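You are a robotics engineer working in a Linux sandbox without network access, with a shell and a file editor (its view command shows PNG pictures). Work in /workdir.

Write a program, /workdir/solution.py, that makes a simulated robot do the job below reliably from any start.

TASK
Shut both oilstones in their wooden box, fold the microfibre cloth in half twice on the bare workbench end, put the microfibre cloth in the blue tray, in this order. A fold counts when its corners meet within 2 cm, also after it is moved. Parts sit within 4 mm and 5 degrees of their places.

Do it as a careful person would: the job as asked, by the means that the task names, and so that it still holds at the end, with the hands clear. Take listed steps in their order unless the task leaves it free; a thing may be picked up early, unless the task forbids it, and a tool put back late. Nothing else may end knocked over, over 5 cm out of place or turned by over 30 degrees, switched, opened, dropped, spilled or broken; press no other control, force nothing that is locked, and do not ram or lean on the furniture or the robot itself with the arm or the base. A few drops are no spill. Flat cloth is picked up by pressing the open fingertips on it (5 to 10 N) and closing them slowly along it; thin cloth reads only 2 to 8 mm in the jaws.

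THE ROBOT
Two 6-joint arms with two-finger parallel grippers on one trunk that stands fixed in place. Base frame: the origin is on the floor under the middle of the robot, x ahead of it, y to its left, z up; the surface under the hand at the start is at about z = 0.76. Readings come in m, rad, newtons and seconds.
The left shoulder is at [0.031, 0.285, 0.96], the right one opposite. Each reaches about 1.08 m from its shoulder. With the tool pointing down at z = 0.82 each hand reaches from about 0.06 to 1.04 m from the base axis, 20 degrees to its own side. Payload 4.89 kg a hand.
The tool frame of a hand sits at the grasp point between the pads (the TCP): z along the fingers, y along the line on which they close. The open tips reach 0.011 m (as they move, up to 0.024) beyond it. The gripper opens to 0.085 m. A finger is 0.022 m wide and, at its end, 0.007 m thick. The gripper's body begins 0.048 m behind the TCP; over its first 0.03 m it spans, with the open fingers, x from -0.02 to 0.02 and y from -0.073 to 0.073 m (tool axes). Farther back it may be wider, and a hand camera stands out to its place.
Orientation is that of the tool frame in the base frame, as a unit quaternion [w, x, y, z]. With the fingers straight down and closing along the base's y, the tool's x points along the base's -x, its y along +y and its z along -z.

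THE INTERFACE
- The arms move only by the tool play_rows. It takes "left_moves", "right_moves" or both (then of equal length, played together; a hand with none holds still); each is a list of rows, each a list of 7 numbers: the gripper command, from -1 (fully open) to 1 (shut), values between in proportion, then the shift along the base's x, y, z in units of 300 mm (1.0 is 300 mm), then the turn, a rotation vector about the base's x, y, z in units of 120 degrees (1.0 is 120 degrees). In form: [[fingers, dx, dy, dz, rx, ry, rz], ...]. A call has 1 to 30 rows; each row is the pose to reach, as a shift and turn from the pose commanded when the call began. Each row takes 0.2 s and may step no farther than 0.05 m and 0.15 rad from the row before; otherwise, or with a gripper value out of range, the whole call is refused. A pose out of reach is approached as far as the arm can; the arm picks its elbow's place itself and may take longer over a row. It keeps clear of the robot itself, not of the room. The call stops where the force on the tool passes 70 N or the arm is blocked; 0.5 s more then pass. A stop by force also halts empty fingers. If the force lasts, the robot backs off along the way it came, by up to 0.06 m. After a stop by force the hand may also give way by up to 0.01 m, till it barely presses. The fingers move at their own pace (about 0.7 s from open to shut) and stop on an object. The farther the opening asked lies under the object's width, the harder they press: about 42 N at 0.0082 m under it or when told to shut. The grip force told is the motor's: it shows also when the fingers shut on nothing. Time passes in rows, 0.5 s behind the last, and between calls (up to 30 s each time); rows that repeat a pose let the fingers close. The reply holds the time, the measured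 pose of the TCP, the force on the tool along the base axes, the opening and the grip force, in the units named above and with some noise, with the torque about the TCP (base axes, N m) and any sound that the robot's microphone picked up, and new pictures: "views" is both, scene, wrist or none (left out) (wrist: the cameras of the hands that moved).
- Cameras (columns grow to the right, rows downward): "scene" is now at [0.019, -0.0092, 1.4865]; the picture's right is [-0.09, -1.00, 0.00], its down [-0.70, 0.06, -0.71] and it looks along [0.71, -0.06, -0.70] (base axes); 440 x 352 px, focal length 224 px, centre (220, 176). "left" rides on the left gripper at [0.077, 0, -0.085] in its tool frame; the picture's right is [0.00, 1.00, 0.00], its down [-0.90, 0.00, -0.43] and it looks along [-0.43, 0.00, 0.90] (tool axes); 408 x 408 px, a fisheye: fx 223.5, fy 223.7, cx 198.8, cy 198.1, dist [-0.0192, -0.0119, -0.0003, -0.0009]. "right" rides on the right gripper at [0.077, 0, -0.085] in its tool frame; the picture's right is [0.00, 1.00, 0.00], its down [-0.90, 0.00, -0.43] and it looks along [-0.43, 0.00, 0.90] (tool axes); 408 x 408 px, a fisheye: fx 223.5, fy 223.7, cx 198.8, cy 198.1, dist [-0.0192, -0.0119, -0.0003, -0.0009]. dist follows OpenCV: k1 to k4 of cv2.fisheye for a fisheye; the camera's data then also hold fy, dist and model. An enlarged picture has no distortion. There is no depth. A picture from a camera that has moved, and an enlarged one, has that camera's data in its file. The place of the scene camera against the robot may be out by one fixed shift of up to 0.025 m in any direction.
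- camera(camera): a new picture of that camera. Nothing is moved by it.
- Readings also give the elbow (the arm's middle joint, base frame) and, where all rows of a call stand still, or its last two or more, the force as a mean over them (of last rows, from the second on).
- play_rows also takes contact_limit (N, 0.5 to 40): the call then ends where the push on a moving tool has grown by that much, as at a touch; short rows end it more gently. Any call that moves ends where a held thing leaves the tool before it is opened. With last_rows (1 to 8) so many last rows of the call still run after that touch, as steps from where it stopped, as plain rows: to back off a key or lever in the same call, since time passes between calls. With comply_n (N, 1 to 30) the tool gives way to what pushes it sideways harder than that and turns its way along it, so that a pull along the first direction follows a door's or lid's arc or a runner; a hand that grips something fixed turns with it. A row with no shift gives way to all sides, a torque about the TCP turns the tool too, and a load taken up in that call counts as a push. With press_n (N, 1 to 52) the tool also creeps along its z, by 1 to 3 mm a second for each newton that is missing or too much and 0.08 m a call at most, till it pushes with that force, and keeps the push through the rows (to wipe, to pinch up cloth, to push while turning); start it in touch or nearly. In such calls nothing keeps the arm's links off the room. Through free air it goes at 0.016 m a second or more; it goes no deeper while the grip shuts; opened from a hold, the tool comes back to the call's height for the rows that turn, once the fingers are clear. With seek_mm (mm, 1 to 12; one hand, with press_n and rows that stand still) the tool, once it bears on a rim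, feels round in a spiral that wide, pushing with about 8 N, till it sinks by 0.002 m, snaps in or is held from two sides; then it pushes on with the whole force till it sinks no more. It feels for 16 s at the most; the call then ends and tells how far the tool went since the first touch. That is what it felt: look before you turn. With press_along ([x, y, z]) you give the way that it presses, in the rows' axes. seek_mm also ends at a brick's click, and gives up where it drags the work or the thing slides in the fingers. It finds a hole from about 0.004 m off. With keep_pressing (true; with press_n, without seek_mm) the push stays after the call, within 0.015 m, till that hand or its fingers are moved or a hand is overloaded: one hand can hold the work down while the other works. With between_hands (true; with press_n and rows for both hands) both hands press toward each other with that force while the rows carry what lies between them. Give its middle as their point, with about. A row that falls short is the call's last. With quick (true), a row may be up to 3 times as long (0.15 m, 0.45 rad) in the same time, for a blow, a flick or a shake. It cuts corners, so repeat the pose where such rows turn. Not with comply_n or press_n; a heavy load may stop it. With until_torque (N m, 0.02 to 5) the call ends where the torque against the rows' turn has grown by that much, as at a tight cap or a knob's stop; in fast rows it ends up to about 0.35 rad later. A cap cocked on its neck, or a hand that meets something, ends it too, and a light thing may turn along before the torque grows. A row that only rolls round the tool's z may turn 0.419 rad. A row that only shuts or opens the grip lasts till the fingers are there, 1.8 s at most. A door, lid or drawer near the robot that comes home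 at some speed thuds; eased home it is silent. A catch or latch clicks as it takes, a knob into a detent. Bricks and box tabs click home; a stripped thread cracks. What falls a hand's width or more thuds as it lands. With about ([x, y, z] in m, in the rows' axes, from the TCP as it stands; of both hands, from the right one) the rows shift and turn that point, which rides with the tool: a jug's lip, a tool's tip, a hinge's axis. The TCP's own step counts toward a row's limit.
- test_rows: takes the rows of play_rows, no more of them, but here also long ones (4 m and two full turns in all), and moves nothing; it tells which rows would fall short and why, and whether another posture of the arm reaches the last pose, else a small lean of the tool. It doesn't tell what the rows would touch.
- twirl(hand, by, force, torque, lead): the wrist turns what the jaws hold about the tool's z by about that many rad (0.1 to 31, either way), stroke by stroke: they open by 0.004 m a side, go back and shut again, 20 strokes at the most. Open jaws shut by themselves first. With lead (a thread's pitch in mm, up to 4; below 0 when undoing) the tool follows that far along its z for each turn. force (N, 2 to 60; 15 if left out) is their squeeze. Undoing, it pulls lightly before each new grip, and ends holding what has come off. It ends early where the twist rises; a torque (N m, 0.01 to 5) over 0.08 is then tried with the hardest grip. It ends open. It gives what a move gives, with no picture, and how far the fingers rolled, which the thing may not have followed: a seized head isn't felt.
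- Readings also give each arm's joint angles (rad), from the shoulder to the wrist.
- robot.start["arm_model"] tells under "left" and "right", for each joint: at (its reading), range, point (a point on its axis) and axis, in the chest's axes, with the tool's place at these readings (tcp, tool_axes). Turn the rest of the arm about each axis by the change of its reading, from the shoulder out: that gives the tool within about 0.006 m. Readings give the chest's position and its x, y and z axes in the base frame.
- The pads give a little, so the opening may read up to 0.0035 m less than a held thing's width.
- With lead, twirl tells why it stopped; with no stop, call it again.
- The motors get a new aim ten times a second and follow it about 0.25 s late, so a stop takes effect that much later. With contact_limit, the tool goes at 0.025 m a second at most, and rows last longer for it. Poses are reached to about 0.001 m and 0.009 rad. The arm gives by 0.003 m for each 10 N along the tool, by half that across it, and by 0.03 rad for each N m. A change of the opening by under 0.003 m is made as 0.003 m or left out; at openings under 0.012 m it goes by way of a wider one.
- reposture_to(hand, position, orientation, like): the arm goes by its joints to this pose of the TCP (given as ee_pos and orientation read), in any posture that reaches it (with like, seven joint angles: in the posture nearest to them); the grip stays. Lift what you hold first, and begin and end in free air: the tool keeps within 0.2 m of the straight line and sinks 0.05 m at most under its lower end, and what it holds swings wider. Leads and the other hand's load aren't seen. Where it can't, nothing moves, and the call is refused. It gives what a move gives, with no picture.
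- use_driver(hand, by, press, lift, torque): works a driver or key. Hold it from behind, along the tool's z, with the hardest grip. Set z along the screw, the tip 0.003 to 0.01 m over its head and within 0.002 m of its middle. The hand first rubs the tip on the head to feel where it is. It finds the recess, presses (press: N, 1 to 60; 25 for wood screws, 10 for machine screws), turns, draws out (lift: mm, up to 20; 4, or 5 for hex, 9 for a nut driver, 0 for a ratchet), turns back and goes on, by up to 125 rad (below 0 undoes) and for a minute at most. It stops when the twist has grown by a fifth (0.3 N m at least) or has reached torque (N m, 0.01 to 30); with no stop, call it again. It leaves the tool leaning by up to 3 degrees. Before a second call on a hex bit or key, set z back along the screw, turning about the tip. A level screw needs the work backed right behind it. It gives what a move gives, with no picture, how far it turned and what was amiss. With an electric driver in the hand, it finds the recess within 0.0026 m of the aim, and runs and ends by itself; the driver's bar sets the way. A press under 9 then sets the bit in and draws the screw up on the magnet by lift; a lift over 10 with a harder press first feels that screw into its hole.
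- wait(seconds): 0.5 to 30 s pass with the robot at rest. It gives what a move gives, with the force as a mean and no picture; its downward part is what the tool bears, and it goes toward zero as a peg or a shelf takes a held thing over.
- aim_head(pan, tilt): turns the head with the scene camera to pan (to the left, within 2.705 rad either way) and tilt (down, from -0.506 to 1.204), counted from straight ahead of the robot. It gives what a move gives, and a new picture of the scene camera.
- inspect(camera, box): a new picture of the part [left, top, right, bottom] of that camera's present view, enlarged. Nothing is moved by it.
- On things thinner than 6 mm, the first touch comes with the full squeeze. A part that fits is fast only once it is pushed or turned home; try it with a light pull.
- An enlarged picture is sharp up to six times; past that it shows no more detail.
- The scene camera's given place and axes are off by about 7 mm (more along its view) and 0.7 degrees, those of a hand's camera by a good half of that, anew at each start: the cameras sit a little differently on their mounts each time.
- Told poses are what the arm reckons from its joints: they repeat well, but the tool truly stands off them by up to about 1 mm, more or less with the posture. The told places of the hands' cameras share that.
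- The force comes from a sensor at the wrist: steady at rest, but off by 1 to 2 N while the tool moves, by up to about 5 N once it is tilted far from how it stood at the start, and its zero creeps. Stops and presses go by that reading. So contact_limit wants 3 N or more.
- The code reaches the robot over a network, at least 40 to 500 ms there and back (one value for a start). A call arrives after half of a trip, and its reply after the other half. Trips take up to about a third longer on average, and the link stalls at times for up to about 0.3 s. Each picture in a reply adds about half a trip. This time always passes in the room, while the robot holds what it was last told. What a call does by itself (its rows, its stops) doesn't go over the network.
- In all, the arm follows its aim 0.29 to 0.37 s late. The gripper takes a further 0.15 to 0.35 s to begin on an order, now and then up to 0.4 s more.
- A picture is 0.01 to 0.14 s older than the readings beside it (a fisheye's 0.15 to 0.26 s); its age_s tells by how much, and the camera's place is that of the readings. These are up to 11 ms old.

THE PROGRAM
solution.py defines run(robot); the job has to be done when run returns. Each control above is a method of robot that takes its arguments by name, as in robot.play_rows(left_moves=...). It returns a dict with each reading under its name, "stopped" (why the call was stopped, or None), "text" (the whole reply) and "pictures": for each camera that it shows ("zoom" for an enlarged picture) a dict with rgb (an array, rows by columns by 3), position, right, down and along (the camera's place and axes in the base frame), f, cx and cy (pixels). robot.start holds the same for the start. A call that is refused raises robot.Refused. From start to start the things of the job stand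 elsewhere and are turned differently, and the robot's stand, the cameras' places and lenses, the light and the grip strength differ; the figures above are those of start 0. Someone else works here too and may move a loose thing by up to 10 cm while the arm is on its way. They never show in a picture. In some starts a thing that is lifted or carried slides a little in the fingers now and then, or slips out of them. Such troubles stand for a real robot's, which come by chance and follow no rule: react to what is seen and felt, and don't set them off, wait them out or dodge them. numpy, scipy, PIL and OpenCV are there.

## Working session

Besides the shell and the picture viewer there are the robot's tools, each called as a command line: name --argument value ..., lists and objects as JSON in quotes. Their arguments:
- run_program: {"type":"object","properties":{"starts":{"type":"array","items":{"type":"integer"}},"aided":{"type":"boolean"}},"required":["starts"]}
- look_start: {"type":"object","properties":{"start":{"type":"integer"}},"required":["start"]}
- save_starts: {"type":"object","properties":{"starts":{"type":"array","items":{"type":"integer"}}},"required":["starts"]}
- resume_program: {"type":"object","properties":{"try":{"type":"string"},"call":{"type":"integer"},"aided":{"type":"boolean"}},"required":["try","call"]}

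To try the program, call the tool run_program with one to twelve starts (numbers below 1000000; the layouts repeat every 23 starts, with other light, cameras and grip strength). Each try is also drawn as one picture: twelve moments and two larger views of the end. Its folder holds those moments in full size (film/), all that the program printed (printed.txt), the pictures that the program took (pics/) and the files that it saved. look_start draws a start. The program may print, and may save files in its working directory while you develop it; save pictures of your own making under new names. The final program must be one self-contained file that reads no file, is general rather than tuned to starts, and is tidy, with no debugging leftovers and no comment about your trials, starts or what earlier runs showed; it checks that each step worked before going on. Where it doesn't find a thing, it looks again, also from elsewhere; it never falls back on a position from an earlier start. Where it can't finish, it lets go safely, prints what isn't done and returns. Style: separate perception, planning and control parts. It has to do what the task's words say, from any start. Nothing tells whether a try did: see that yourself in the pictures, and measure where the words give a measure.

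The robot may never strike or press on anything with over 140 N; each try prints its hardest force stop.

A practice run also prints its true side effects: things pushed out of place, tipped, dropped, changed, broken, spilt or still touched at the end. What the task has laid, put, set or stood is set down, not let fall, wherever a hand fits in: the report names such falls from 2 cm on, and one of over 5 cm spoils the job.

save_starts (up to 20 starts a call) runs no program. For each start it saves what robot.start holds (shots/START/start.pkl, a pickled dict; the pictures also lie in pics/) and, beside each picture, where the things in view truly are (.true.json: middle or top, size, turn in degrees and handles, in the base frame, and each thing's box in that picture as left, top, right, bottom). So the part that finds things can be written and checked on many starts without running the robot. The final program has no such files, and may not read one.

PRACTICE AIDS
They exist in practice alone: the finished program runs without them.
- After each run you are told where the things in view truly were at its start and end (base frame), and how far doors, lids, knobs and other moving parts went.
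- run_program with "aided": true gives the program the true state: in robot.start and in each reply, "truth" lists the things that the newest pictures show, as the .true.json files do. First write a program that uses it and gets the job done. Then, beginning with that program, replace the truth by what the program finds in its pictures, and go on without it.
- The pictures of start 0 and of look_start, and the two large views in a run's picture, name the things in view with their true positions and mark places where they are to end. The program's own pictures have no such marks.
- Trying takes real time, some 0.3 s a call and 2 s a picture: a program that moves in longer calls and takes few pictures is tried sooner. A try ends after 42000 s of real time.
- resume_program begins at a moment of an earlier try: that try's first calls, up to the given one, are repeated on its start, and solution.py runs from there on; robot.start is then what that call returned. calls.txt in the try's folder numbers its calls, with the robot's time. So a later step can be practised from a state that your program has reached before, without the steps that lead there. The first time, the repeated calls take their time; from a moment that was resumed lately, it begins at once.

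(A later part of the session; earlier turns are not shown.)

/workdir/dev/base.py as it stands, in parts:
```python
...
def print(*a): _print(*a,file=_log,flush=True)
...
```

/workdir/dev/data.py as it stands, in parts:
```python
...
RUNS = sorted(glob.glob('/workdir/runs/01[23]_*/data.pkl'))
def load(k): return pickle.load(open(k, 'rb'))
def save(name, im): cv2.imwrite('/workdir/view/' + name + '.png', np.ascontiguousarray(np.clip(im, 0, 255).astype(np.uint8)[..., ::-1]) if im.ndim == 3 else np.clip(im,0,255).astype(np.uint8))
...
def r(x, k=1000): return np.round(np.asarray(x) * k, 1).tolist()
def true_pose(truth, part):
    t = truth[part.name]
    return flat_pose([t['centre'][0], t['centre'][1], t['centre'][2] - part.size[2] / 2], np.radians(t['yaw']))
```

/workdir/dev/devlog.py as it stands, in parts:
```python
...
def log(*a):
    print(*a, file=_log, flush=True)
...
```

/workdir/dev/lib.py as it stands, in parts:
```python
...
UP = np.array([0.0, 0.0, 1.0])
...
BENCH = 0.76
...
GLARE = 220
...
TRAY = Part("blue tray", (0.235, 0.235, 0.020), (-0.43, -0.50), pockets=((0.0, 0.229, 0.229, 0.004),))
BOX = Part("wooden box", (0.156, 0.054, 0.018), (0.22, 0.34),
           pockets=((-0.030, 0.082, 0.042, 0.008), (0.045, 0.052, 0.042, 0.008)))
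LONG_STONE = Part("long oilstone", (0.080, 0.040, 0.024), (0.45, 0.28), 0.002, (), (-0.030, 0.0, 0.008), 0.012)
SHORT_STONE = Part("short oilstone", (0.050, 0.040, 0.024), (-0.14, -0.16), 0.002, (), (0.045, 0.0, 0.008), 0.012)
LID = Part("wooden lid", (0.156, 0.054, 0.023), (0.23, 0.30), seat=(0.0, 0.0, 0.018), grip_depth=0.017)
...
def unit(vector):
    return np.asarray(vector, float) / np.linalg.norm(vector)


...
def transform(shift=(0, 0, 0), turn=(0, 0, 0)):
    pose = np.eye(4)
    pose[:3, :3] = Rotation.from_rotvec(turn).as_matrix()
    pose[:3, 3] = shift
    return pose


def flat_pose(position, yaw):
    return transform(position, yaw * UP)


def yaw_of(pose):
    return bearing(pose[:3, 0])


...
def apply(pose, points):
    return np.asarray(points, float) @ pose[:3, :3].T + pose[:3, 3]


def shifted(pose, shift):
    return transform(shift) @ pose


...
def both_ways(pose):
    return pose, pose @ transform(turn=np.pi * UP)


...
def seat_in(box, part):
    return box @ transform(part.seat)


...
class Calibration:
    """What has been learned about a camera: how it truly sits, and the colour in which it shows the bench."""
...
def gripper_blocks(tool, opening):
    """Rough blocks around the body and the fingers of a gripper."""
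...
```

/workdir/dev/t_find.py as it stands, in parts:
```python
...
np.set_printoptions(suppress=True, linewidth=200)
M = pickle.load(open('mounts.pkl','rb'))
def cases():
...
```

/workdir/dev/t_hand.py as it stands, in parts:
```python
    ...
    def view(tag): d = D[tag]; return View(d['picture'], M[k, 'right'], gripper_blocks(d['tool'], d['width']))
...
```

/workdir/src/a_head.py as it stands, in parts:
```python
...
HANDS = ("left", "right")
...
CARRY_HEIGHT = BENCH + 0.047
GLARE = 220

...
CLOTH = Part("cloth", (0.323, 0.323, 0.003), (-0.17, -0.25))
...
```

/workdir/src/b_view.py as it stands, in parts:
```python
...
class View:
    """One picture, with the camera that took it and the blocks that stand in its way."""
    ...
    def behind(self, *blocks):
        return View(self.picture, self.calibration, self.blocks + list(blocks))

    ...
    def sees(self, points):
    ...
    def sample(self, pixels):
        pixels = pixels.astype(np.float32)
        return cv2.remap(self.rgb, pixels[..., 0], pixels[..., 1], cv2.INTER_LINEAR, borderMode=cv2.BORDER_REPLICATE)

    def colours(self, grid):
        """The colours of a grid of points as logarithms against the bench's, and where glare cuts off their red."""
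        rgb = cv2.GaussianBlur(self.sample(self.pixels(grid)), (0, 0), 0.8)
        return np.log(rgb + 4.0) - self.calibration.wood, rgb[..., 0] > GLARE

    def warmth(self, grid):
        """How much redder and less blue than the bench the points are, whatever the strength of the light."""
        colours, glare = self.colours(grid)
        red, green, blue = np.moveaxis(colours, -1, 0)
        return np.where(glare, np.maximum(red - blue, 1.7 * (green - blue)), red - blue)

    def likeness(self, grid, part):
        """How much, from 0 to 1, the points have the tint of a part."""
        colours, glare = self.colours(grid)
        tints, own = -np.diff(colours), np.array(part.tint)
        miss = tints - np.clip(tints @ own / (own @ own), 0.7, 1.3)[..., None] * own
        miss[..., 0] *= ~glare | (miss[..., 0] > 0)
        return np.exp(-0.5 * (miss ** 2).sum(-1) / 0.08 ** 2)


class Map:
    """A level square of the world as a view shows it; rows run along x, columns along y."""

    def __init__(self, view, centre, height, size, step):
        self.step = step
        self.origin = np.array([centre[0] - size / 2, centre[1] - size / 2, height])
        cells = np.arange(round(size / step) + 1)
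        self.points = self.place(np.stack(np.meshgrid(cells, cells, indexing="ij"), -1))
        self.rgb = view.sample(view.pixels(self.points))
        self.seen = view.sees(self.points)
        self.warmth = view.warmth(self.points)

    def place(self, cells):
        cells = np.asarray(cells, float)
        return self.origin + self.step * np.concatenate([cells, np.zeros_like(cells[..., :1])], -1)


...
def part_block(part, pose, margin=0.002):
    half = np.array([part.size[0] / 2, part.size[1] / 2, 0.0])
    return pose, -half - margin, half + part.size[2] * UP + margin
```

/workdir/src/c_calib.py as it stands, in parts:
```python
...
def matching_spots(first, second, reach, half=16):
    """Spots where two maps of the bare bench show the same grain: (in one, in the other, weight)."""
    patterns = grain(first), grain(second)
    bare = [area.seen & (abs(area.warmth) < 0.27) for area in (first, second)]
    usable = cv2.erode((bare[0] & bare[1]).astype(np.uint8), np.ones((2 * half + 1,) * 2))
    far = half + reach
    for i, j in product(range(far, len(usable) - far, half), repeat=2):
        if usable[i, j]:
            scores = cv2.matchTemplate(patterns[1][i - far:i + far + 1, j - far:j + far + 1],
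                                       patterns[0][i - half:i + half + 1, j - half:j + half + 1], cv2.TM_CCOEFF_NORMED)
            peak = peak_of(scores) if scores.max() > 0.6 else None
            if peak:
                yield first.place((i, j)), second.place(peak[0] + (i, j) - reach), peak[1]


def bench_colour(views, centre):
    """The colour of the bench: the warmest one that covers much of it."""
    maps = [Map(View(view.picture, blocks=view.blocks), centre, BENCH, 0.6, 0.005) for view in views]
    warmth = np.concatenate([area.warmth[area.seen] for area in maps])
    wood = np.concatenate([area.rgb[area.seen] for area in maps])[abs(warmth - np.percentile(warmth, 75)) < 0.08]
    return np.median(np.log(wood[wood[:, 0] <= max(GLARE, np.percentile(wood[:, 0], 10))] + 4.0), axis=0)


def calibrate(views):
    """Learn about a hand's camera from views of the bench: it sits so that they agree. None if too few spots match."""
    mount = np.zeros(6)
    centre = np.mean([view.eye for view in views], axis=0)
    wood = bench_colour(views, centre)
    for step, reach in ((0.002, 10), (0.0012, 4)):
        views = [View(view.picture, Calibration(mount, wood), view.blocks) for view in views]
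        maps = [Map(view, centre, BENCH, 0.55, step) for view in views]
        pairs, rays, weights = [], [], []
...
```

View /workdir/view/out.png

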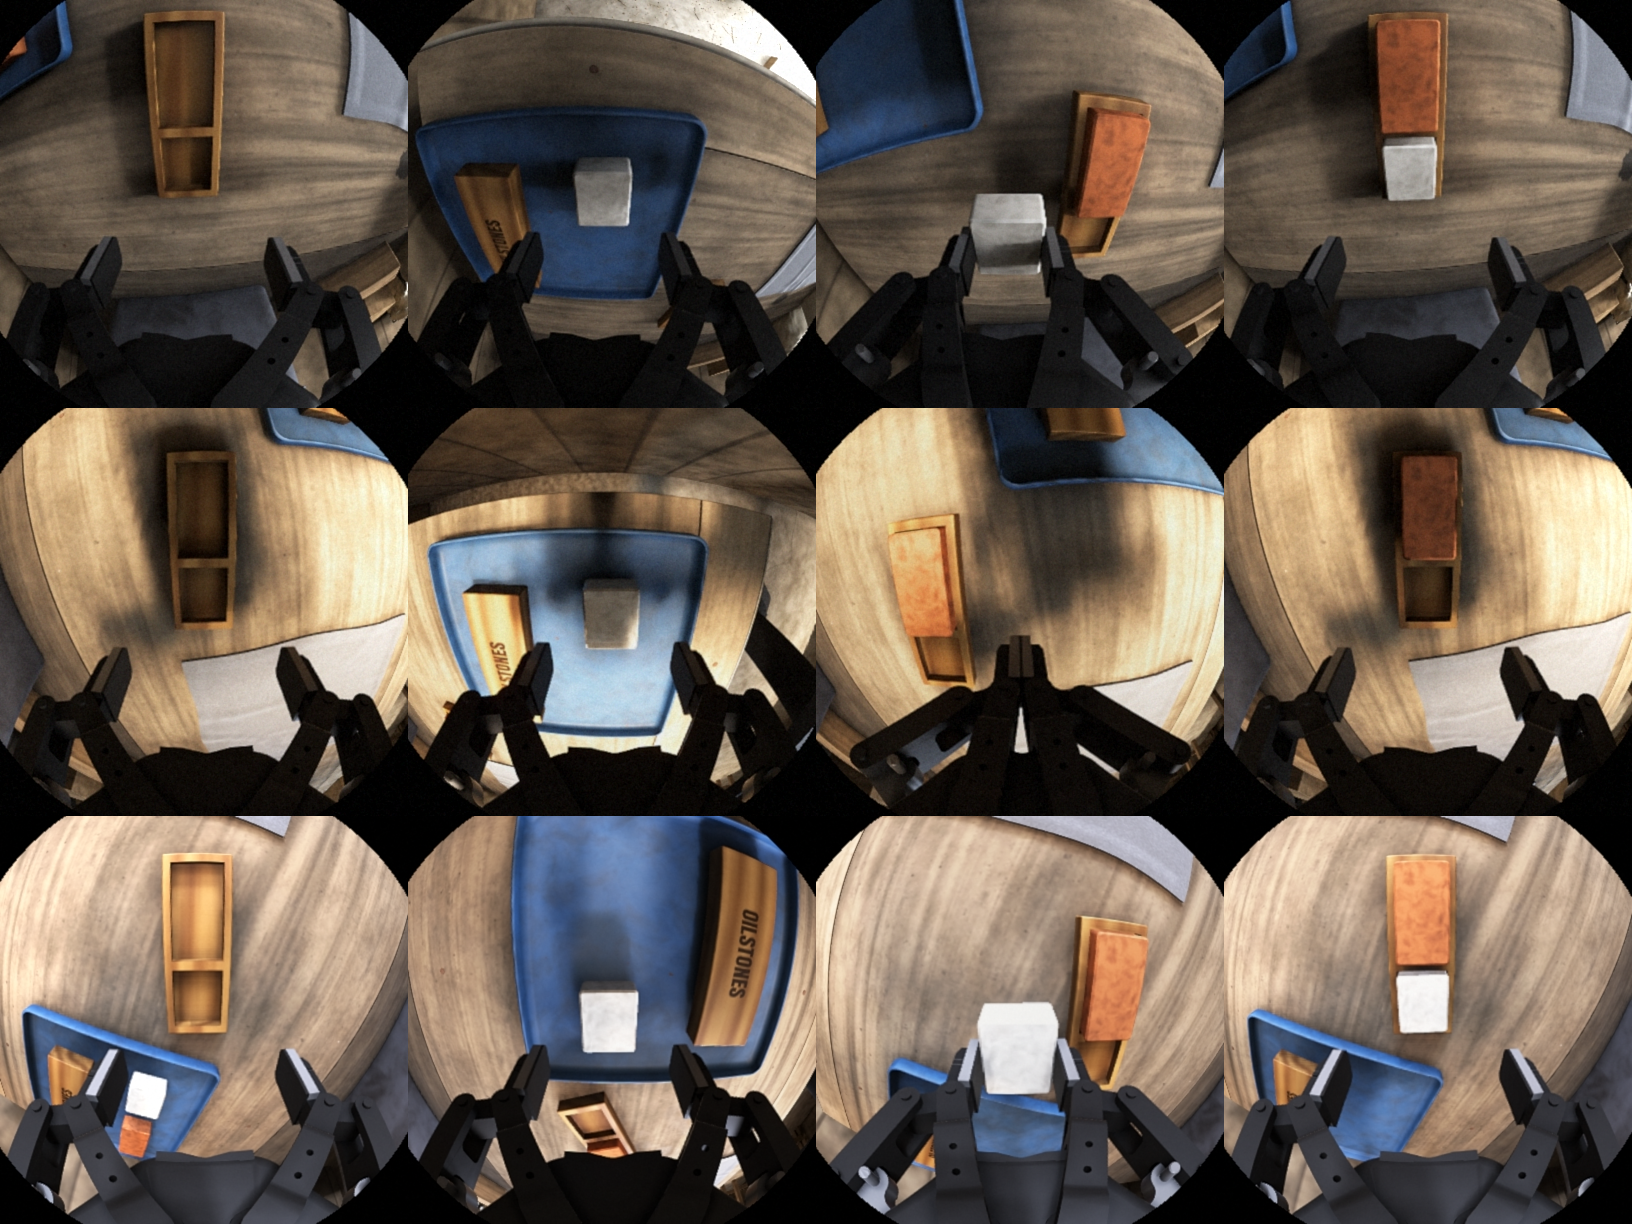

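```bash
cd /workdir && python - <<'E'
import re
s=open('src/b_view.py').read()
old=s[s.index('    def colours(self, grid):'):s.index('class Map:')]
new='''    def colours(self, grid):
        return cv2.GaussianBlur(self.sample(self.pixels(grid)), (0, 0), 0.8)

    def tints(self, rgb):
        """Red over green and green over blue, in logarithms, against the bench: the same in sun and shade."""
        return -np.diff(np.log(rgb + 4.0) - self.calibration.wood)

    def warmth(self, rgb):
        """How much redder and less blue than the bench colours are; where glare cuts off the red, green tells."""
        tints = self.tints(rgb)
        return np.where(rgb[..., 0] > GLARE, np.maximum(tints.sum(-1), 1.7 * tints[..., 1]), tints.sum(-1))

    def off_tint(self, rgb, part):
        """How far colours are from the tint of a part."""
        tints, own = self.tints(rgb), np.array(part.tint)
        miss = tints - np.clip(tints @ own / (own @ own), 0.7, 1.3)[..., None] * own
        miss[..., 0] *= (rgb[..., 0] <= GLARE) | (miss[..., 0] > 0)
        return np.linalg.norm(miss, axis=-1)


'''
s=s.replace(old,new)
s=s.replace('''        self.rgb = view.sample(view.pixels(self.points))
        self.seen = view.sees(self.points)
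        self.warmth = view.warmth(self.points)''','''        self.rgb = view.sample(view.pixels(self.points))
        self.smooth = cv2.GaussianBlur(self.rgb, (0, 0), 0.8)
        self.seen = view.sees(self.points)
        self.warmth = view.warmth(self.smooth)''')
s=s.replace('''    def colours(self, grid):
        return cv2.GaussianBlur(self.sample(self.pixels(grid)), (0, 0), 0.8)

''','')
open('src/b_view.py','w').write(s)
E
cat > src/d1_parts.py <<'E'
def bell(value, width):
    return np.exp(-0.5 * (value / width) ** 2)


def block_edges(middle, size, count=20):
    """Points along the twelve edges of a block, each with the normals of the two faces that meet there."""
    for along, first, second in ((0, 1, 2), (1, 0, 2), (2, 0, 1)):
        steps = np.linspace(-0.41, 0.41, count // 4 if along == 2 else count)[:, None] * size[along] * np.eye(3)[along]
        for a, b in product((-1, 1), repeat=2):
            normals = a * np.eye(3)[first], b * np.eye(3)[second]
            yield middle + steps + sum(normals) * np.array(size) / 2, normals


def visible_edges(part, eye):
    """Points on the edges of a part that face an eye, in the part's frame: (points, directions, on the outline)."""
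    edges = []
    for points, normals in block_edges(part.size[2] / 2 * UP, part.size):
        back, front = sorted(normals, key=lambda normal: (eye - points[0]) @ normal)
        away, toward = (eye - points[0]) @ back, (eye - points[0]) @ front
        if toward > 0 and (away < 0 or part.bevel < 0.001):
            bulge = back + front if away > 0 else toward * back - away * front
            edges.append((points + part.bevel * (unit(bulge) - back - front), np.cross(back, front), away < 0))
    for middle, length, width, floor in part.pockets:
        centre = np.array([middle, 0.0, (floor + part.size[2]) / 2])
        for points, normals in block_edges(centre, (length, width, part.size[2] - floor), 12):
            at_rim = points + (eye - points) * (part.size[2] - points[:, 2:]) / (eye[2] - points[:, 2:])
            open_to_eye = (abs(at_rim - centre)[:, :2] < (length / 2 - 0.002, width / 2 - 0.002)).all(-1)
            edges.append((points if normals[1][2] > 0 else points[open_to_eye], np.cross(*normals), False))
    counts = [len(edge[0]) for edge in edges]
    points, directions, outer = zip(*edges)
    return np.concatenate(points), np.repeat(directions, counts, axis=0), np.repeat(outer, counts)


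def edge_marks(view, part, points, directions, outer, reach, count=6):
    """Across each edge point of a part: (the normal in the picture, offsets of edges there, their strengths).

    An edge of the outline counts fully where the part's tint ends at it, any other where the tint goes on."""
    pixels = view.pixels(points)
    tangents = view.pixels(points + 0.001 * directions) - pixels
    normals = tangents[:, ::-1] * (1, -1) / (np.linalg.norm(tangents, axis=1, keepdims=True) + 1e-9)
    offsets = np.arange(-reach - 2, reach + 2.1, 0.5)
    lines = pixels[:, None] + offsets[:, None] * normals[:, None]
    profile = np.mean([view.sample(lines + k * normals[:, None, ::-1] * (1, -1)) for k in (-2.4, -1.2, 0, 1.2, 2.4)], axis=0)
    slope = ndimage.gaussian_filter1d(profile, 1.4, axis=1, order=1) / (ndimage.gaussian_filter1d(profile, 4.0, axis=1) + 12.0)
    strength = 2 * np.hypot(slope.mean(-1), 1.5 * (slope[..., 0] - slope[..., 2]))
    before, here, after = strength[:, :-2], strength[:, 1:-1], strength[:, 2:]
    places = offsets[1:-1] + 0.25 * np.clip((after - before) / (2 * here - before - after + 1e-9), -1, 1)
    strength = np.where((here > before) & (here >= after), here ** 2 / (here ** 2 + P[0] ** 2), 0.0)
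    off = np.pad(view.off_tint(ndimage.gaussian_filter1d(profile, 1.5, axis=1), part), ((0, 0), (5, 5)), "edge")
    inside, outside = off[:, :-12], off[:, 12:]
    ending = bell(inside, P[1]) * np.clip((outside - inside) / P[2], 0, 1)
    strength *= P[3] + (1 - P[3]) * np.where(outer[:, None], ending, bell(np.maximum(inside, outside), P[4]))
    best = np.argsort(-strength, axis=1)[:, :count]
    return normals, np.take_along_axis(places, best, 1), np.take_along_axis(strength, best, 1)


P = [0.06, 0.2, 0.08, 0.25, 0.15]


def shown_edges(view, part, pose, load):
    """For a part and for each one seated in it: it, and its edges that a view can see, in the first part's frame."""
    eye = apply(np.linalg.inv(pose), view.eye)
    for solid in (part, *load):
        seat = np.zeros(3) if solid is part else np.array(solid.seat)
        points, directions, outer = visible_edges(solid, eye - seat)
        others = [part_block(other, seat_in(pose, other)) for other in load if other is not solid]
        keep = view.behind(*others).sees(apply(pose, points + seat))
        if solid is not part:
            keep &= points[:, 2] + seat[2] > part.size[2] + 0.002
        if keep.any():
            yield solid, points[keep] + seat, directions[keep], outer[keep]


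def best_change(rates, offsets, strengths, guesses, drift):
    """From many guesses, the change of a pose that puts most model points on edges: (change, share of the points)."""
    def support(changes, width):
        return strengths * bell(offsets - (changes @ rates.T)[..., None], width)

    for width, kept in ((2.2, 100), (1.5, 60), (1.0, 20), (1.0, 5), (0.7, 2), (0.7, 1), (0.7, 1)):
        weights = support(guesses, width)
        weights = weights[np.argsort(-weights.max(-1).sum(-1))[:kept]] / 2
        stiffness = np.einsum("gn,ni,nj->gij", weights.sum(-1), rates, rates, optimize=True) + np.eye(6)
        guesses = np.linalg.solve(stiffness, ((weights * offsets).sum(-1) @ rates - drift)[..., None])[..., 0]
    return guesses[0], support(guesses, 1.0).max(-1).mean()


def fit_edges(view, part, pose, spread, load=()):
    """Move a part, with those seated in it, till its edges lie on edges of a picture: (pose, share that do).

    The spread tells how far off the pose may be, as shifts and turns about the part's middle."""
    middle, drift = transform(part.size[2] / 2 * UP), np.zeros(6)

    def moved(change):
        return pose @ middle @ transform(*np.split((drift + change) * spread, 2)) @ np.linalg.inv(middle)

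    for tries, scatter in ((1000, 1.3), (200, 0.5), (1, 0.0)):
        now, marks = moved(0), []
        for solid, points, directions, outer in shown_edges(view, part, now, load):
            flow = np.stack([view.pixels(apply(moved(0.01 * axis), points)) - view.pixels(apply(now, points))
                             for axis in np.eye(6)], -1).clip(-1, 1) / 0.01
            reach = np.clip(2.5 * scatter * np.linalg.norm(flow, axis=(1, 2)).mean(), 5, 30)
            normals, offsets, strengths = edge_marks(view, solid, apply(now, points), directions @ now[:3, :3].T, outer, reach)
            marks.append((np.einsum("ni,nij->nj", normals, flow), offsets, strengths))
        if sum(len(mark[0]) for mark in marks) < 25:
            return pose, 0.0
        guesses = scatter * np.random.default_rng(0).normal(size=(tries, 6)) * np.linspace(0, 1, tries)[:, None] ** 0.3
        change, share = best_change(*map(np.concatenate, zip(*marks)), guesses, drift)
        drift = drift + change
    return moved(0), share


def lying(shift, turn):
    """The spread of a part that lies flat."""
    return shift, shift, 0.0, 0.0, 0.0, turn


def patches(view, part, centre, span):
    """Places where a view shows a patch of a part's size and tint, best first."""
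    step = max(part.size[1] / 24, 0.003)
    area = Map(view, centre, BENCH + part.size[2] / 2, span + part.size[0], step)
    like = ((bell(view.off_tint(area.smooth, part), 0.08) - 0.4) * area.seen).astype(np.float32)
    half = np.array(part.size[:2]) / 2
    reach = int(np.hypot(*half) / step) + 5
    grid = np.stack(np.meshgrid(*[np.arange(-reach, reach + 1) * step] * 2, indexing="ij"), -1)
    yaws, scores = np.radians(np.arange(0, 180, 5)), []
    for yaw in yaws:
        beyond = (abs(grid @ flat_pose((0, 0, 0), yaw)[:2, :2]) - half).max(-1) / step
        inside, around = (beyond < 0) & (beyond > -8), (beyond > 1) & (beyond < 4)
        scores.append(cv2.filter2D(like, -1, inside / inside.sum() - around / around.sum(), borderType=cv2.BORDER_CONSTANT))
    best, turn = np.max(scores, axis=0), np.argmax(scores, axis=0)
    tops = np.argwhere((best == ndimage.maximum_filter(best, 9)) & (best > 0.25))
    return [flat_pose(area.place((i, j)) - part.size[2] / 2 * UP, yaws[turn[i, j]])
            for i, j in sorted(tops, key=lambda top: -best[tuple(top)])]


def marker(part, load):
    """What shows best of a part and its load."""
    return LID if LID in load else LONG_STONE if LONG_STONE in load else part


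def confirm(view, part, guess, load=()):
    """Fit a part that lies flat near a guess: (pose, share of its edges that show)."""
    pose, share = fit_edges(view, part, guess, lying(0.006, 0.08), load)
    log('   confirm', part.name, round(share, 2), r(pose[:3, 3]), r(yaw_of(pose), 57.3))
    return pose, share


def find(view, part, centre, span, floor, load=()):
    """The best fit of a part that lies flat in a square about a centre; floor tells the height under a point."""
    top, fits = marker(part, load), [(None, 0.0)]
    for pose in patches(view, top, centre, span)[:4]:
        pose = shifted(pose, (floor(pose[:3, 3]) - BENCH) * UP)
        for guess in both_ways(pose)[:2 if part is BOX else 1]:
            fits.append(confirm(view, part, guess if top is part else guess @ transform((-top.seat[0], 0, 0)), load))
    return max(fits, key=lambda fit: fit[1])


def held_pose(view, part, guess):
    """The pose of a part in the fingers, where it may have slid or swung; None if it does not show there."""
    pose, share = fit_edges(view, part, guess, (0.003, 0.0005, 0.004, 0.003, 0.06, 0.003))
    log('   held', round(share, 2), r((np.linalg.inv(guess) @ pose)[:3, 3]), r(Rotation.from_matrix((np.linalg.inv(guess) @ pose)[:3, :3]).as_rotvec(), 57.3))
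    return pose if share > 0.5 else None


E
cd dev && cat > t_pol.py <<'E'
from data import *
# sign check of the outline normal
M = pickle.load(open('mounts.pkl','rb')); k=RUNS[0]; d=[d for d in load(k) if d['tag']=='box'][0]
v=View(d['picture'],M[k,'right']); t=true_pose(d['truth'],BOX)
for solid,p,dr,o in shown_edges(v,BOX,t,()):
    n,_,_=edge_marks(v,BOX,apply(t,p),dr@t[:3,:3].T,o,5)
    print(np.sign(((v.pixels(apply(t,p))-v.pixels(t[:3,3]))*n).sum(1))[o])
E
python t_pol.py
```

```text
[1. 1. 1. 1. 1. 1. 1. 1. 1. 1. 1. 1. 1. 1. 1. 1. 1. 1. 1. 1. 1. 1. 1. 1.
 1. 1. 1. 1. 1. 1. 1. 1. 1. 1. 1. 1. 1. 1. 1. 1. 1. 1. 1. 1. 1. 1. 1. 1.
 1. 1. 1. 1. 1. 1. 1. 1. 1. 1. 1. 1. 1. 1. 1. 1. 1. 1. 1. 1. 1. 1. 1. 1.
 1. 1. 1. 1. 1. 1. 1. 1.]
```

```bash
cd /workdir/dev && time python t_find.py 2>&1 | cut -c1-260
```

```text
blue tray 0 25 21
[[0.38, 0.41, 0.48, 0.56], [0.61, 0.72, 2.17, 4.71], [0.11, 0.2, 0.28, 0.47]]
bad [[0.36, 96.98, 1.25], [0.3, 65.89, 0.3], [0.28, 95.75, 1.42], [0.27, 95.01, 1.58], [0.26, 95.36, 1.27], [0.25, 74.5, 0.66]]
  miss wooden box 013_start0 box [(0.62, 1.0), (0.58, 0.9), (0.17, 75.8), (0.18, 71.7), (0.17, 70.2), (0.18, 76.2)]
  miss wooden box 013_start0 side long oilstone [(0.54, 2.2), (0.5, 2.4), (0.27, 50.8), (0.26, 50.9)]
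wooden box 0 26 114
[[0.54, 0.55, 0.68, 0.75], [0.1, 0.17, 0.6, 2.91], [0.03, 0.04, 0.08, 0.15]]
bad [[0.68, 1.69, 178.65], [0.66, 1.92, 178.98], [0.64, 0.46, 178.51], [0.63, 0.31, 179.06], [0.63, 0.12, 178.46], [0.63, 0.48, 178.8]]
  miss wooden box 013_start0 after short oilstone [(0.39, 12.2), (0.42, 59.2), (0.14, 51.7), (0.13, 72.3), (0.16, 52.5), (0.13, 44.9)]
  miss wooden box 013_start49 side short oilstone [(0.2, 63.2), (0.19, 10.9), (0.19, 53.7), (0.15, 7.5)]
wooden box 1 22 42
[[0.54, 0.57, 0.67, 0.79], [0.14, 0.19, 0.82, 2.68], [0.07, 0.09, 0.27, 0.5]]
bad [[0.63, 59.29, 178.78], [0.55, 58.83, 178.79], [0.54, 59.61, 178.69], [0.51, 58.39, 178.87], [0.5, 71.0, 178.02], [0.47, 59.86, 179.01]]
  miss wooden box 013_start14 after short oilstone [(0.67, 0.7), (0.64, 59.7)]
wooden box 2 9 9
[[0.63, 0.64, 0.74, 0.81], [0.36, 0.4, 0.72, 2.28], [0.03, 0.07, 0.18, 0.36]]
bad [[0.68, 59.61, 178.92], [0.64, 59.68, 178.42], [0.56, 59.13, 178.98], [0.56, 59.82, 178.77], [0.53, 58.7, 179.03], [0.53, 58.68, 178.65]]
  miss long oilstone 014_start0 28 []
long oilstone 0 50 16
[[0.68, 0.74, 0.86, 0.95], [0.19, 0.21, 0.72, 2.3], [0.19, 0.29, 0.84, 0.95]]
bad [[0.55, 94.36, 3.61], [0.53, 128.89, 2.08], [0.52, 107.78, 5.24], [0.52, 123.66, 3.61], [0.51, 134.35, 3.9], [0.51, 108.5, 3.14]]
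  miss short oilstone 012_start11 pre wooden lid [(0.44, 5.5), (0.42, 6.9), (0.31, 172.1), (0.36, 201.3)]
  miss short oilstone 014_start0 28 [(0.45, 118.2), (0.33, 205.3), (0.57, 153.5), (0.29, 194.1)]
short oilstone 0 47 116
[[0.65, 0.7, 0.87, 0.94], [0.13, 0.15, 0.78, 1.78], [0.11, 0.24, 0.52, 0.9]]
bad [[0.68, 98.02, 0.96], [0.66, 119.38, 1.54], [0.57, 153.5, 3.47], [0.53, 179.96, 82.95], [0.52, 102.46, 86.19], [0.5, 200.16, 9.41]]
  miss wooden lid 012_start11 cal [(0.62, 2.1), (0.73, 283.6), (0.3, 70.6), (0.2, 211.7)]
  miss wooden lid 013_start49 cal [(0.68, 0.8), (0.69, 243.5)]
  miss wooden lid 014_start0 26 [(0.62, 0.6), (0.6, 239.2), (0.25, 60.3), (0.2, 168.1)]
  miss wooden lid 014_start0 34 []
wooden lid 0 50 87
[[0.56, 0.6, 0.75, 0.93], [0.17, 0.22, 0.85, 2.12], [-0.1, 0.05, 0.36, 0.93]]
bad [[0.73, 283.56, 15.66], [0.69, 243.54, 79.07], [0.67, 283.53, 15.41], [0.62, 226.65, 27.12], [0.62, 244.47, 78.64], [0.61, 225.3, 27.74]]
0.21619782752179084
real	0m52.296s
user	1m29.327s
sys	0m1.874s
```

```bash
cd /workdir/dev && cat > cases.py <<'E'
from data import *
M = pickle.load(open('/workdir/dev/mounts.pkl','rb'))
def cases():
    for k in RUNS:
        for d in load(k):
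            if d['cam']=='right':
                yield k[14:-9]+' '+d['tag'], View(d['picture'], M[k,'right'], gripper_blocks(d['tool'], d['width'])), d['truth'], d['tool']
    for k in sorted(glob.glob('/workdir/runs/01[4-5]_*/shots.pkl')):
        for d in load(k)[:20]:
            if d['cam']=='right' and d['mount'].any(): yield k[14:-10]+' '+str(d['n']), View(d['picture'], Calibration(d['mount'], d['wood']), d['blocks']), d['truth'], d['tool']
def draw(v, items, k=2):
    im = cv2.resize(v.rgb, None, fx=k, fy=k, interpolation=cv2.INTER_CUBIC).clip(0,255).astype(np.uint8).copy()
    for part, pose, ld, col in items:
        if pose is None: continue
        for s,p,dr,o in shown_edges(v,part,pose,ld):
            for u in v.pixels(apply(pose,p)): cv2.circle(im, tuple(np.round((u+.5)*k-.5).astype(int).tolist()), 1, col, -1)
    return im
E
cat > t2.py <<'E'
from cases import *
C={n:(v,T) for n,v,T,_ in cases()}
ims=[]
for n,part,ld in (('013_start0 after short oilstone',BOX,(LONG_STONE,)),('013_start49 side short oilstone',BOX,(LONG_STONE,)),('014_start0 28',LONG_STONE,()),('012_start11 pre wooden lid',SHORT_STONE,()),('014_start0 34',LID,())):
    v,T=C[n]; t=true_pose(T,part); top=marker(part,ld)
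    ims.append(draw(v,[(part,t,ld,(0,255,0))],1)); 
    ims.append(255*bell(v.off_tint(cv2.GaussianBlur(v.rgb,(0,0),1),top),.08))
    print(n, confirm(v,part,t,ld)[1])
save('out',grid(ims,4))
E
python t2.py
```

```text
013_start0 after short oilstone 0.5945347807945358
013_start49 side short oilstone 0.738973247983313
014_start0 28 0.5130047176939527
012_start11 pre wooden lid 0.7548755123994001
014_start0 34 0.6333182770256255
```

View /workdir/view/out.png

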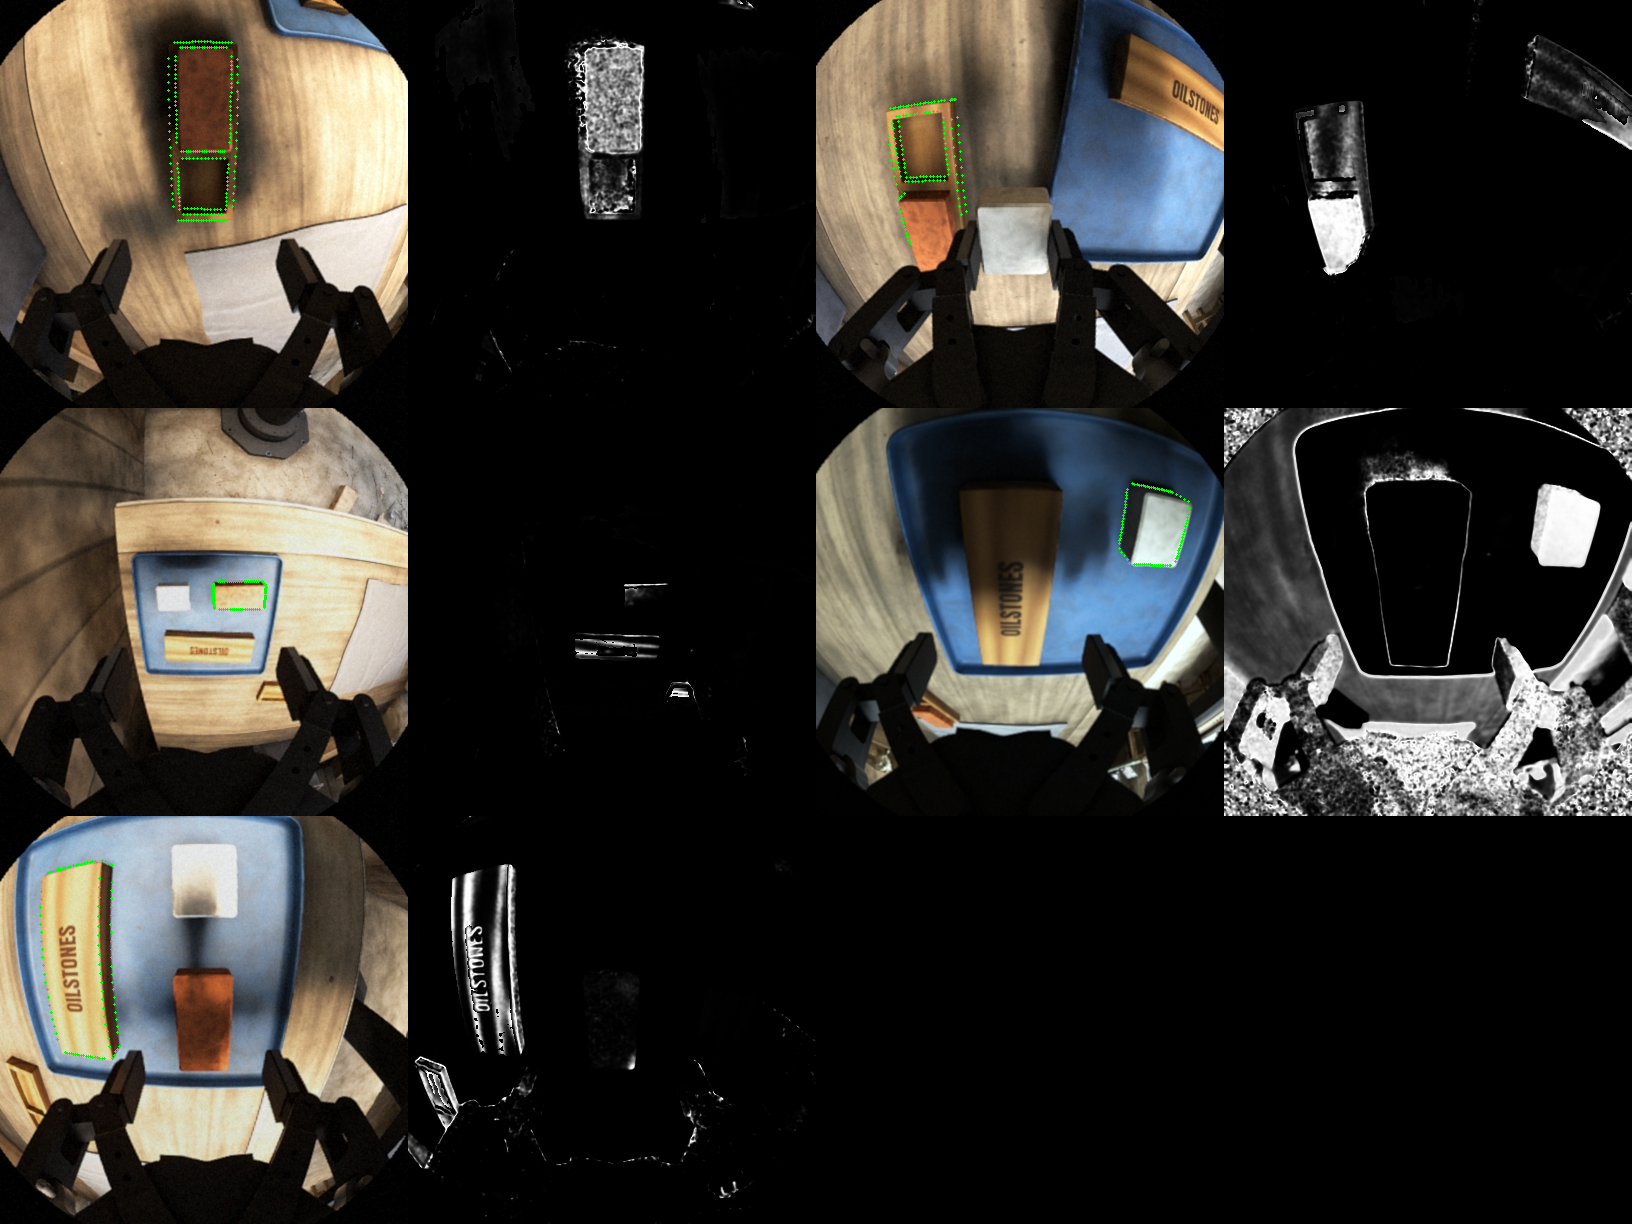

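```bash
cd /workdir/dev && cat > t3.py <<'E'
from cases import *
from collections import defaultdict
C=list(cases())
ims=[]
for st in ('013_start0','014_start0','014_start12','012_start4','013_start49','013_start28'):
  im=np.zeros((512,512,3),np.uint8)
  for part,col in ((LONG_STONE,(255,80,0)),(LID,(255,255,0)),(TRAY,(0,120,255)),(SHORT_STONE,(200,200,200))):
    P=[]
    for n,v,T,_ in C:
        if n.split()[0]!=st or part.name not in T: continue
        t=true_pose(T,part)
        if np.linalg.norm((v.eye-t[:3,3])[:2])>.15 or t[2,3]>.785: continue
        g=np.array(list(product(np.linspace(-.4,.4,20),np.linspace(-.4,.4,20),[1 if part is not TRAY else .2]))).reshape(20,20,3)*part.size
        p=apply(t,g); rgb=cv2.GaussianBlur(v.sample(v.pixels(p)),(0,0),.7)[v.sees(p)]
        if part is TRAY: rgb=rgb[rgb[:,2]>rgb[:,0]*1.1][:,::-1]
        P.append(rgb)
    P=np.concatenate(P)
    for c,cc in ((0,col),(1,tuple(x//2 for x in col))):
        im[511-(P[:,c]*2).astype(int),(P[:,2]*2).astype(int)]=cc
  im[0]=im[:,0]=255
  ims.append(im)
save('out',grid(ims,3))
E
python t3.py
```

```text
(no output)
```

View /workdir/view/out.png

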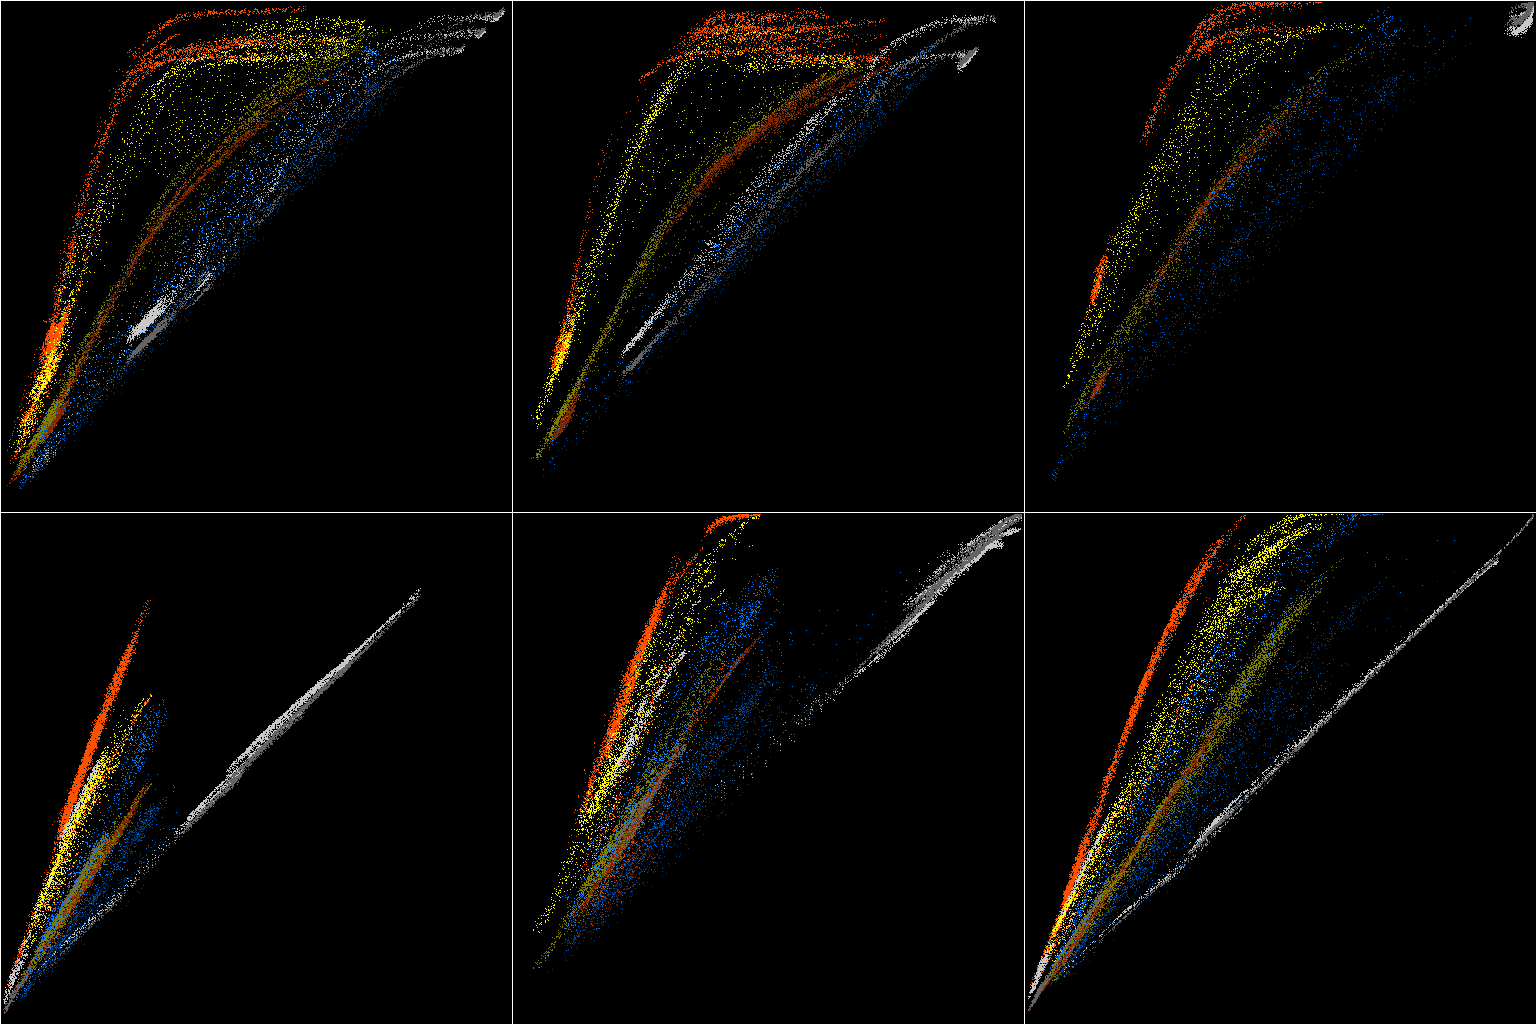

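```bash
cd /workdir && python - <<'E'
s=open('src/b_view.py').read()
old=s[s.index('    def tints(self, rgb):'):s.index('class Map:')]
new='''    def tints(self, rgb):
        """Red over green and green over blue, in logarithms, against the bench: the same in sun and shade."""
        return -np.diff(np.log(rgb + 4.0) - self.calibration.wood)

    def off_tint(self, rgb, tint=(0.0, 0.0)):
        """How far colours are from a tint, which strong light washes out toward white."""
        colour = np.exp(np.add(self.calibration.wood, (tint[0], 0.0, -tint[1])))
        ramp = np.geomspace(4.0, 1000.0, 60)[:, None] * colour / colour.min()
        ramp = ramp / (1 + (ramp / WHITE) ** 5) ** 0.2 - 4.0
        darkest = colour.argmin()
        own = self.tints(np.stack([np.interp(rgb[..., darkest], ramp[:, darkest], levels) for levels in ramp.T], -1))
        tints = self.tints(rgb)
        depth = (tints * own).sum(-1) / ((own ** 2).sum(-1) + 1e-9)
        return np.linalg.norm(tints - depth.clip(0.7, 1.3)[..., None] * own, axis=-1)


'''
s=s.replace(old,new)
s=s.replace('''        self.warmth = view.warmth(self.smooth)
''','''        self.view = view
''')
s=s.replace('''    def place(self, cells):''','''    def off_tint(self, tint=(0.0, 0.0)):
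        return self.view.off_tint(cv2.GaussianBlur(self.rgb, (0, 0), 0.8), tint)

    def place(self, cells):''')
s=s.replace('''        self.smooth = cv2.GaussianBlur(self.rgb, (0, 0), 0.8)
''','')
open('src/b_view.py','w').write(s)
s=open('src/a_head.py').read()
s=s.replace('GLARE = 220','WHITE = 252.0                   # the level at which the cameras saturate')
open('src/a_head.py','w').write(s)
s=open('src/c_calib.py').read()
s=s.replace('(abs(area.warmth) < 0.27)','(area.off_tint() < 0.2)')
old=s[s.index('def bench_colour'):s.index('def calibrate(')]
new='''def bench_colour(views, centre):
    """The colour of the bench, in logarithms: the warmest one that covers much of it, taken out of the glare."""
    maps = [Map(view, centre, BENCH, 0.6, 0.005) for view in views]
    colours = np.log(np.concatenate([area.rgb[area.seen] for area in maps]) + 4.0)
    warmth = colours[:, 0] - colours[:, 2]
    wood = colours[abs(warmth - np.percentile(warmth, 82)) < 0.1]
    return np.median(wood[wood[:, 0] <= max(np.log(0.75 * WHITE), np.percentile(wood[:, 0], 15))], axis=0)


'''
s=s.replace(old,new)
open('src/c_calib.py','w').write(s)
s=open('src/d1_parts.py').read()
s=s.replace("view.off_tint(ndimage.gaussian_filter1d(profile, 1.5, axis=1), part)","view.off_tint(ndimage.gaussian_filter1d(profile, 1.5, axis=1), part.tint)")
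s=s.replace("like = ((bell(view.off_tint(area.smooth, part), 0.08) - 0.4) * area.seen).astype(np.float32)",
 "like = ((bell(area.off_tint(part.tint), 0.09) - 0.4 * bell(area.off_tint(), 0.05) - 0.3) * area.seen).astype(np.float32)")
s=s.replace("lying(0.006, 0.08)","lying(0.006, 0.012 / part.size[0])")
open('src/d1_parts.py','w').write(s)
E
cd dev && cat > t_cal.py <<'E'
from data import *
import time
M = {}
def rel(views, T, part):
    out=[]
    for v in views:
        t=true_pose(T,part); g=np.array(list(product(np.linspace(-.4,.4,20),np.linspace(-.4,.4,20),[1 if part is not TRAY else .2]))).reshape(20,20,3)*part.size
        if part is CLOTH: g=g*.7
        p=apply(t,g); rgb=cv2.GaussianBlur(v.sample(v.pixels(p)),(0,0),.7)[v.sees(p)]
        out.append(v.tints(rgb[(rgb.max(1)<200)&(rgb.max(1)>40)]))
    out=np.concatenate(out)
    return np.round(np.median(out,0),2).tolist() if len(out)>20 else None
for k in RUNS:
    D = load(k); T={}
    for d in D[:8]: T.update(d['truth'])
    for cam in HANDS:
        V = [View(d['picture'], blocks=gripper_blocks(d['tool'], d['width'])) for d in D if d['tag'] == 'cal' and d['cam'] == cam]
        m = calibrate(V) or Calibration()
        M[k, cam] = m
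        V=[View(v.picture,m,v.blocks) for v in V]
        T[CLOTH.name].setdefault('yaw',0)
        print(k[14:-9], cam, r(m.mount), np.round(-np.diff(m.wood),2), [rel(V,T,p) for p in ((CLOTH,) if cam=='left' else (CLOTH,TRAY,BOX,LID,LONG_STONE,SHORT_STONE))])
pickle.dump(M, open('mounts.pkl', 'wb'))
E
python t_cal.py
```

```text
Traceback (most recent call last):
  File "/workdir/dev/t_cal.py", line 21, in <module>
    T[CLOTH.name].setdefault('yaw',0)
    ~^^^^^^^^^^^^
KeyError: 'cloth'
```

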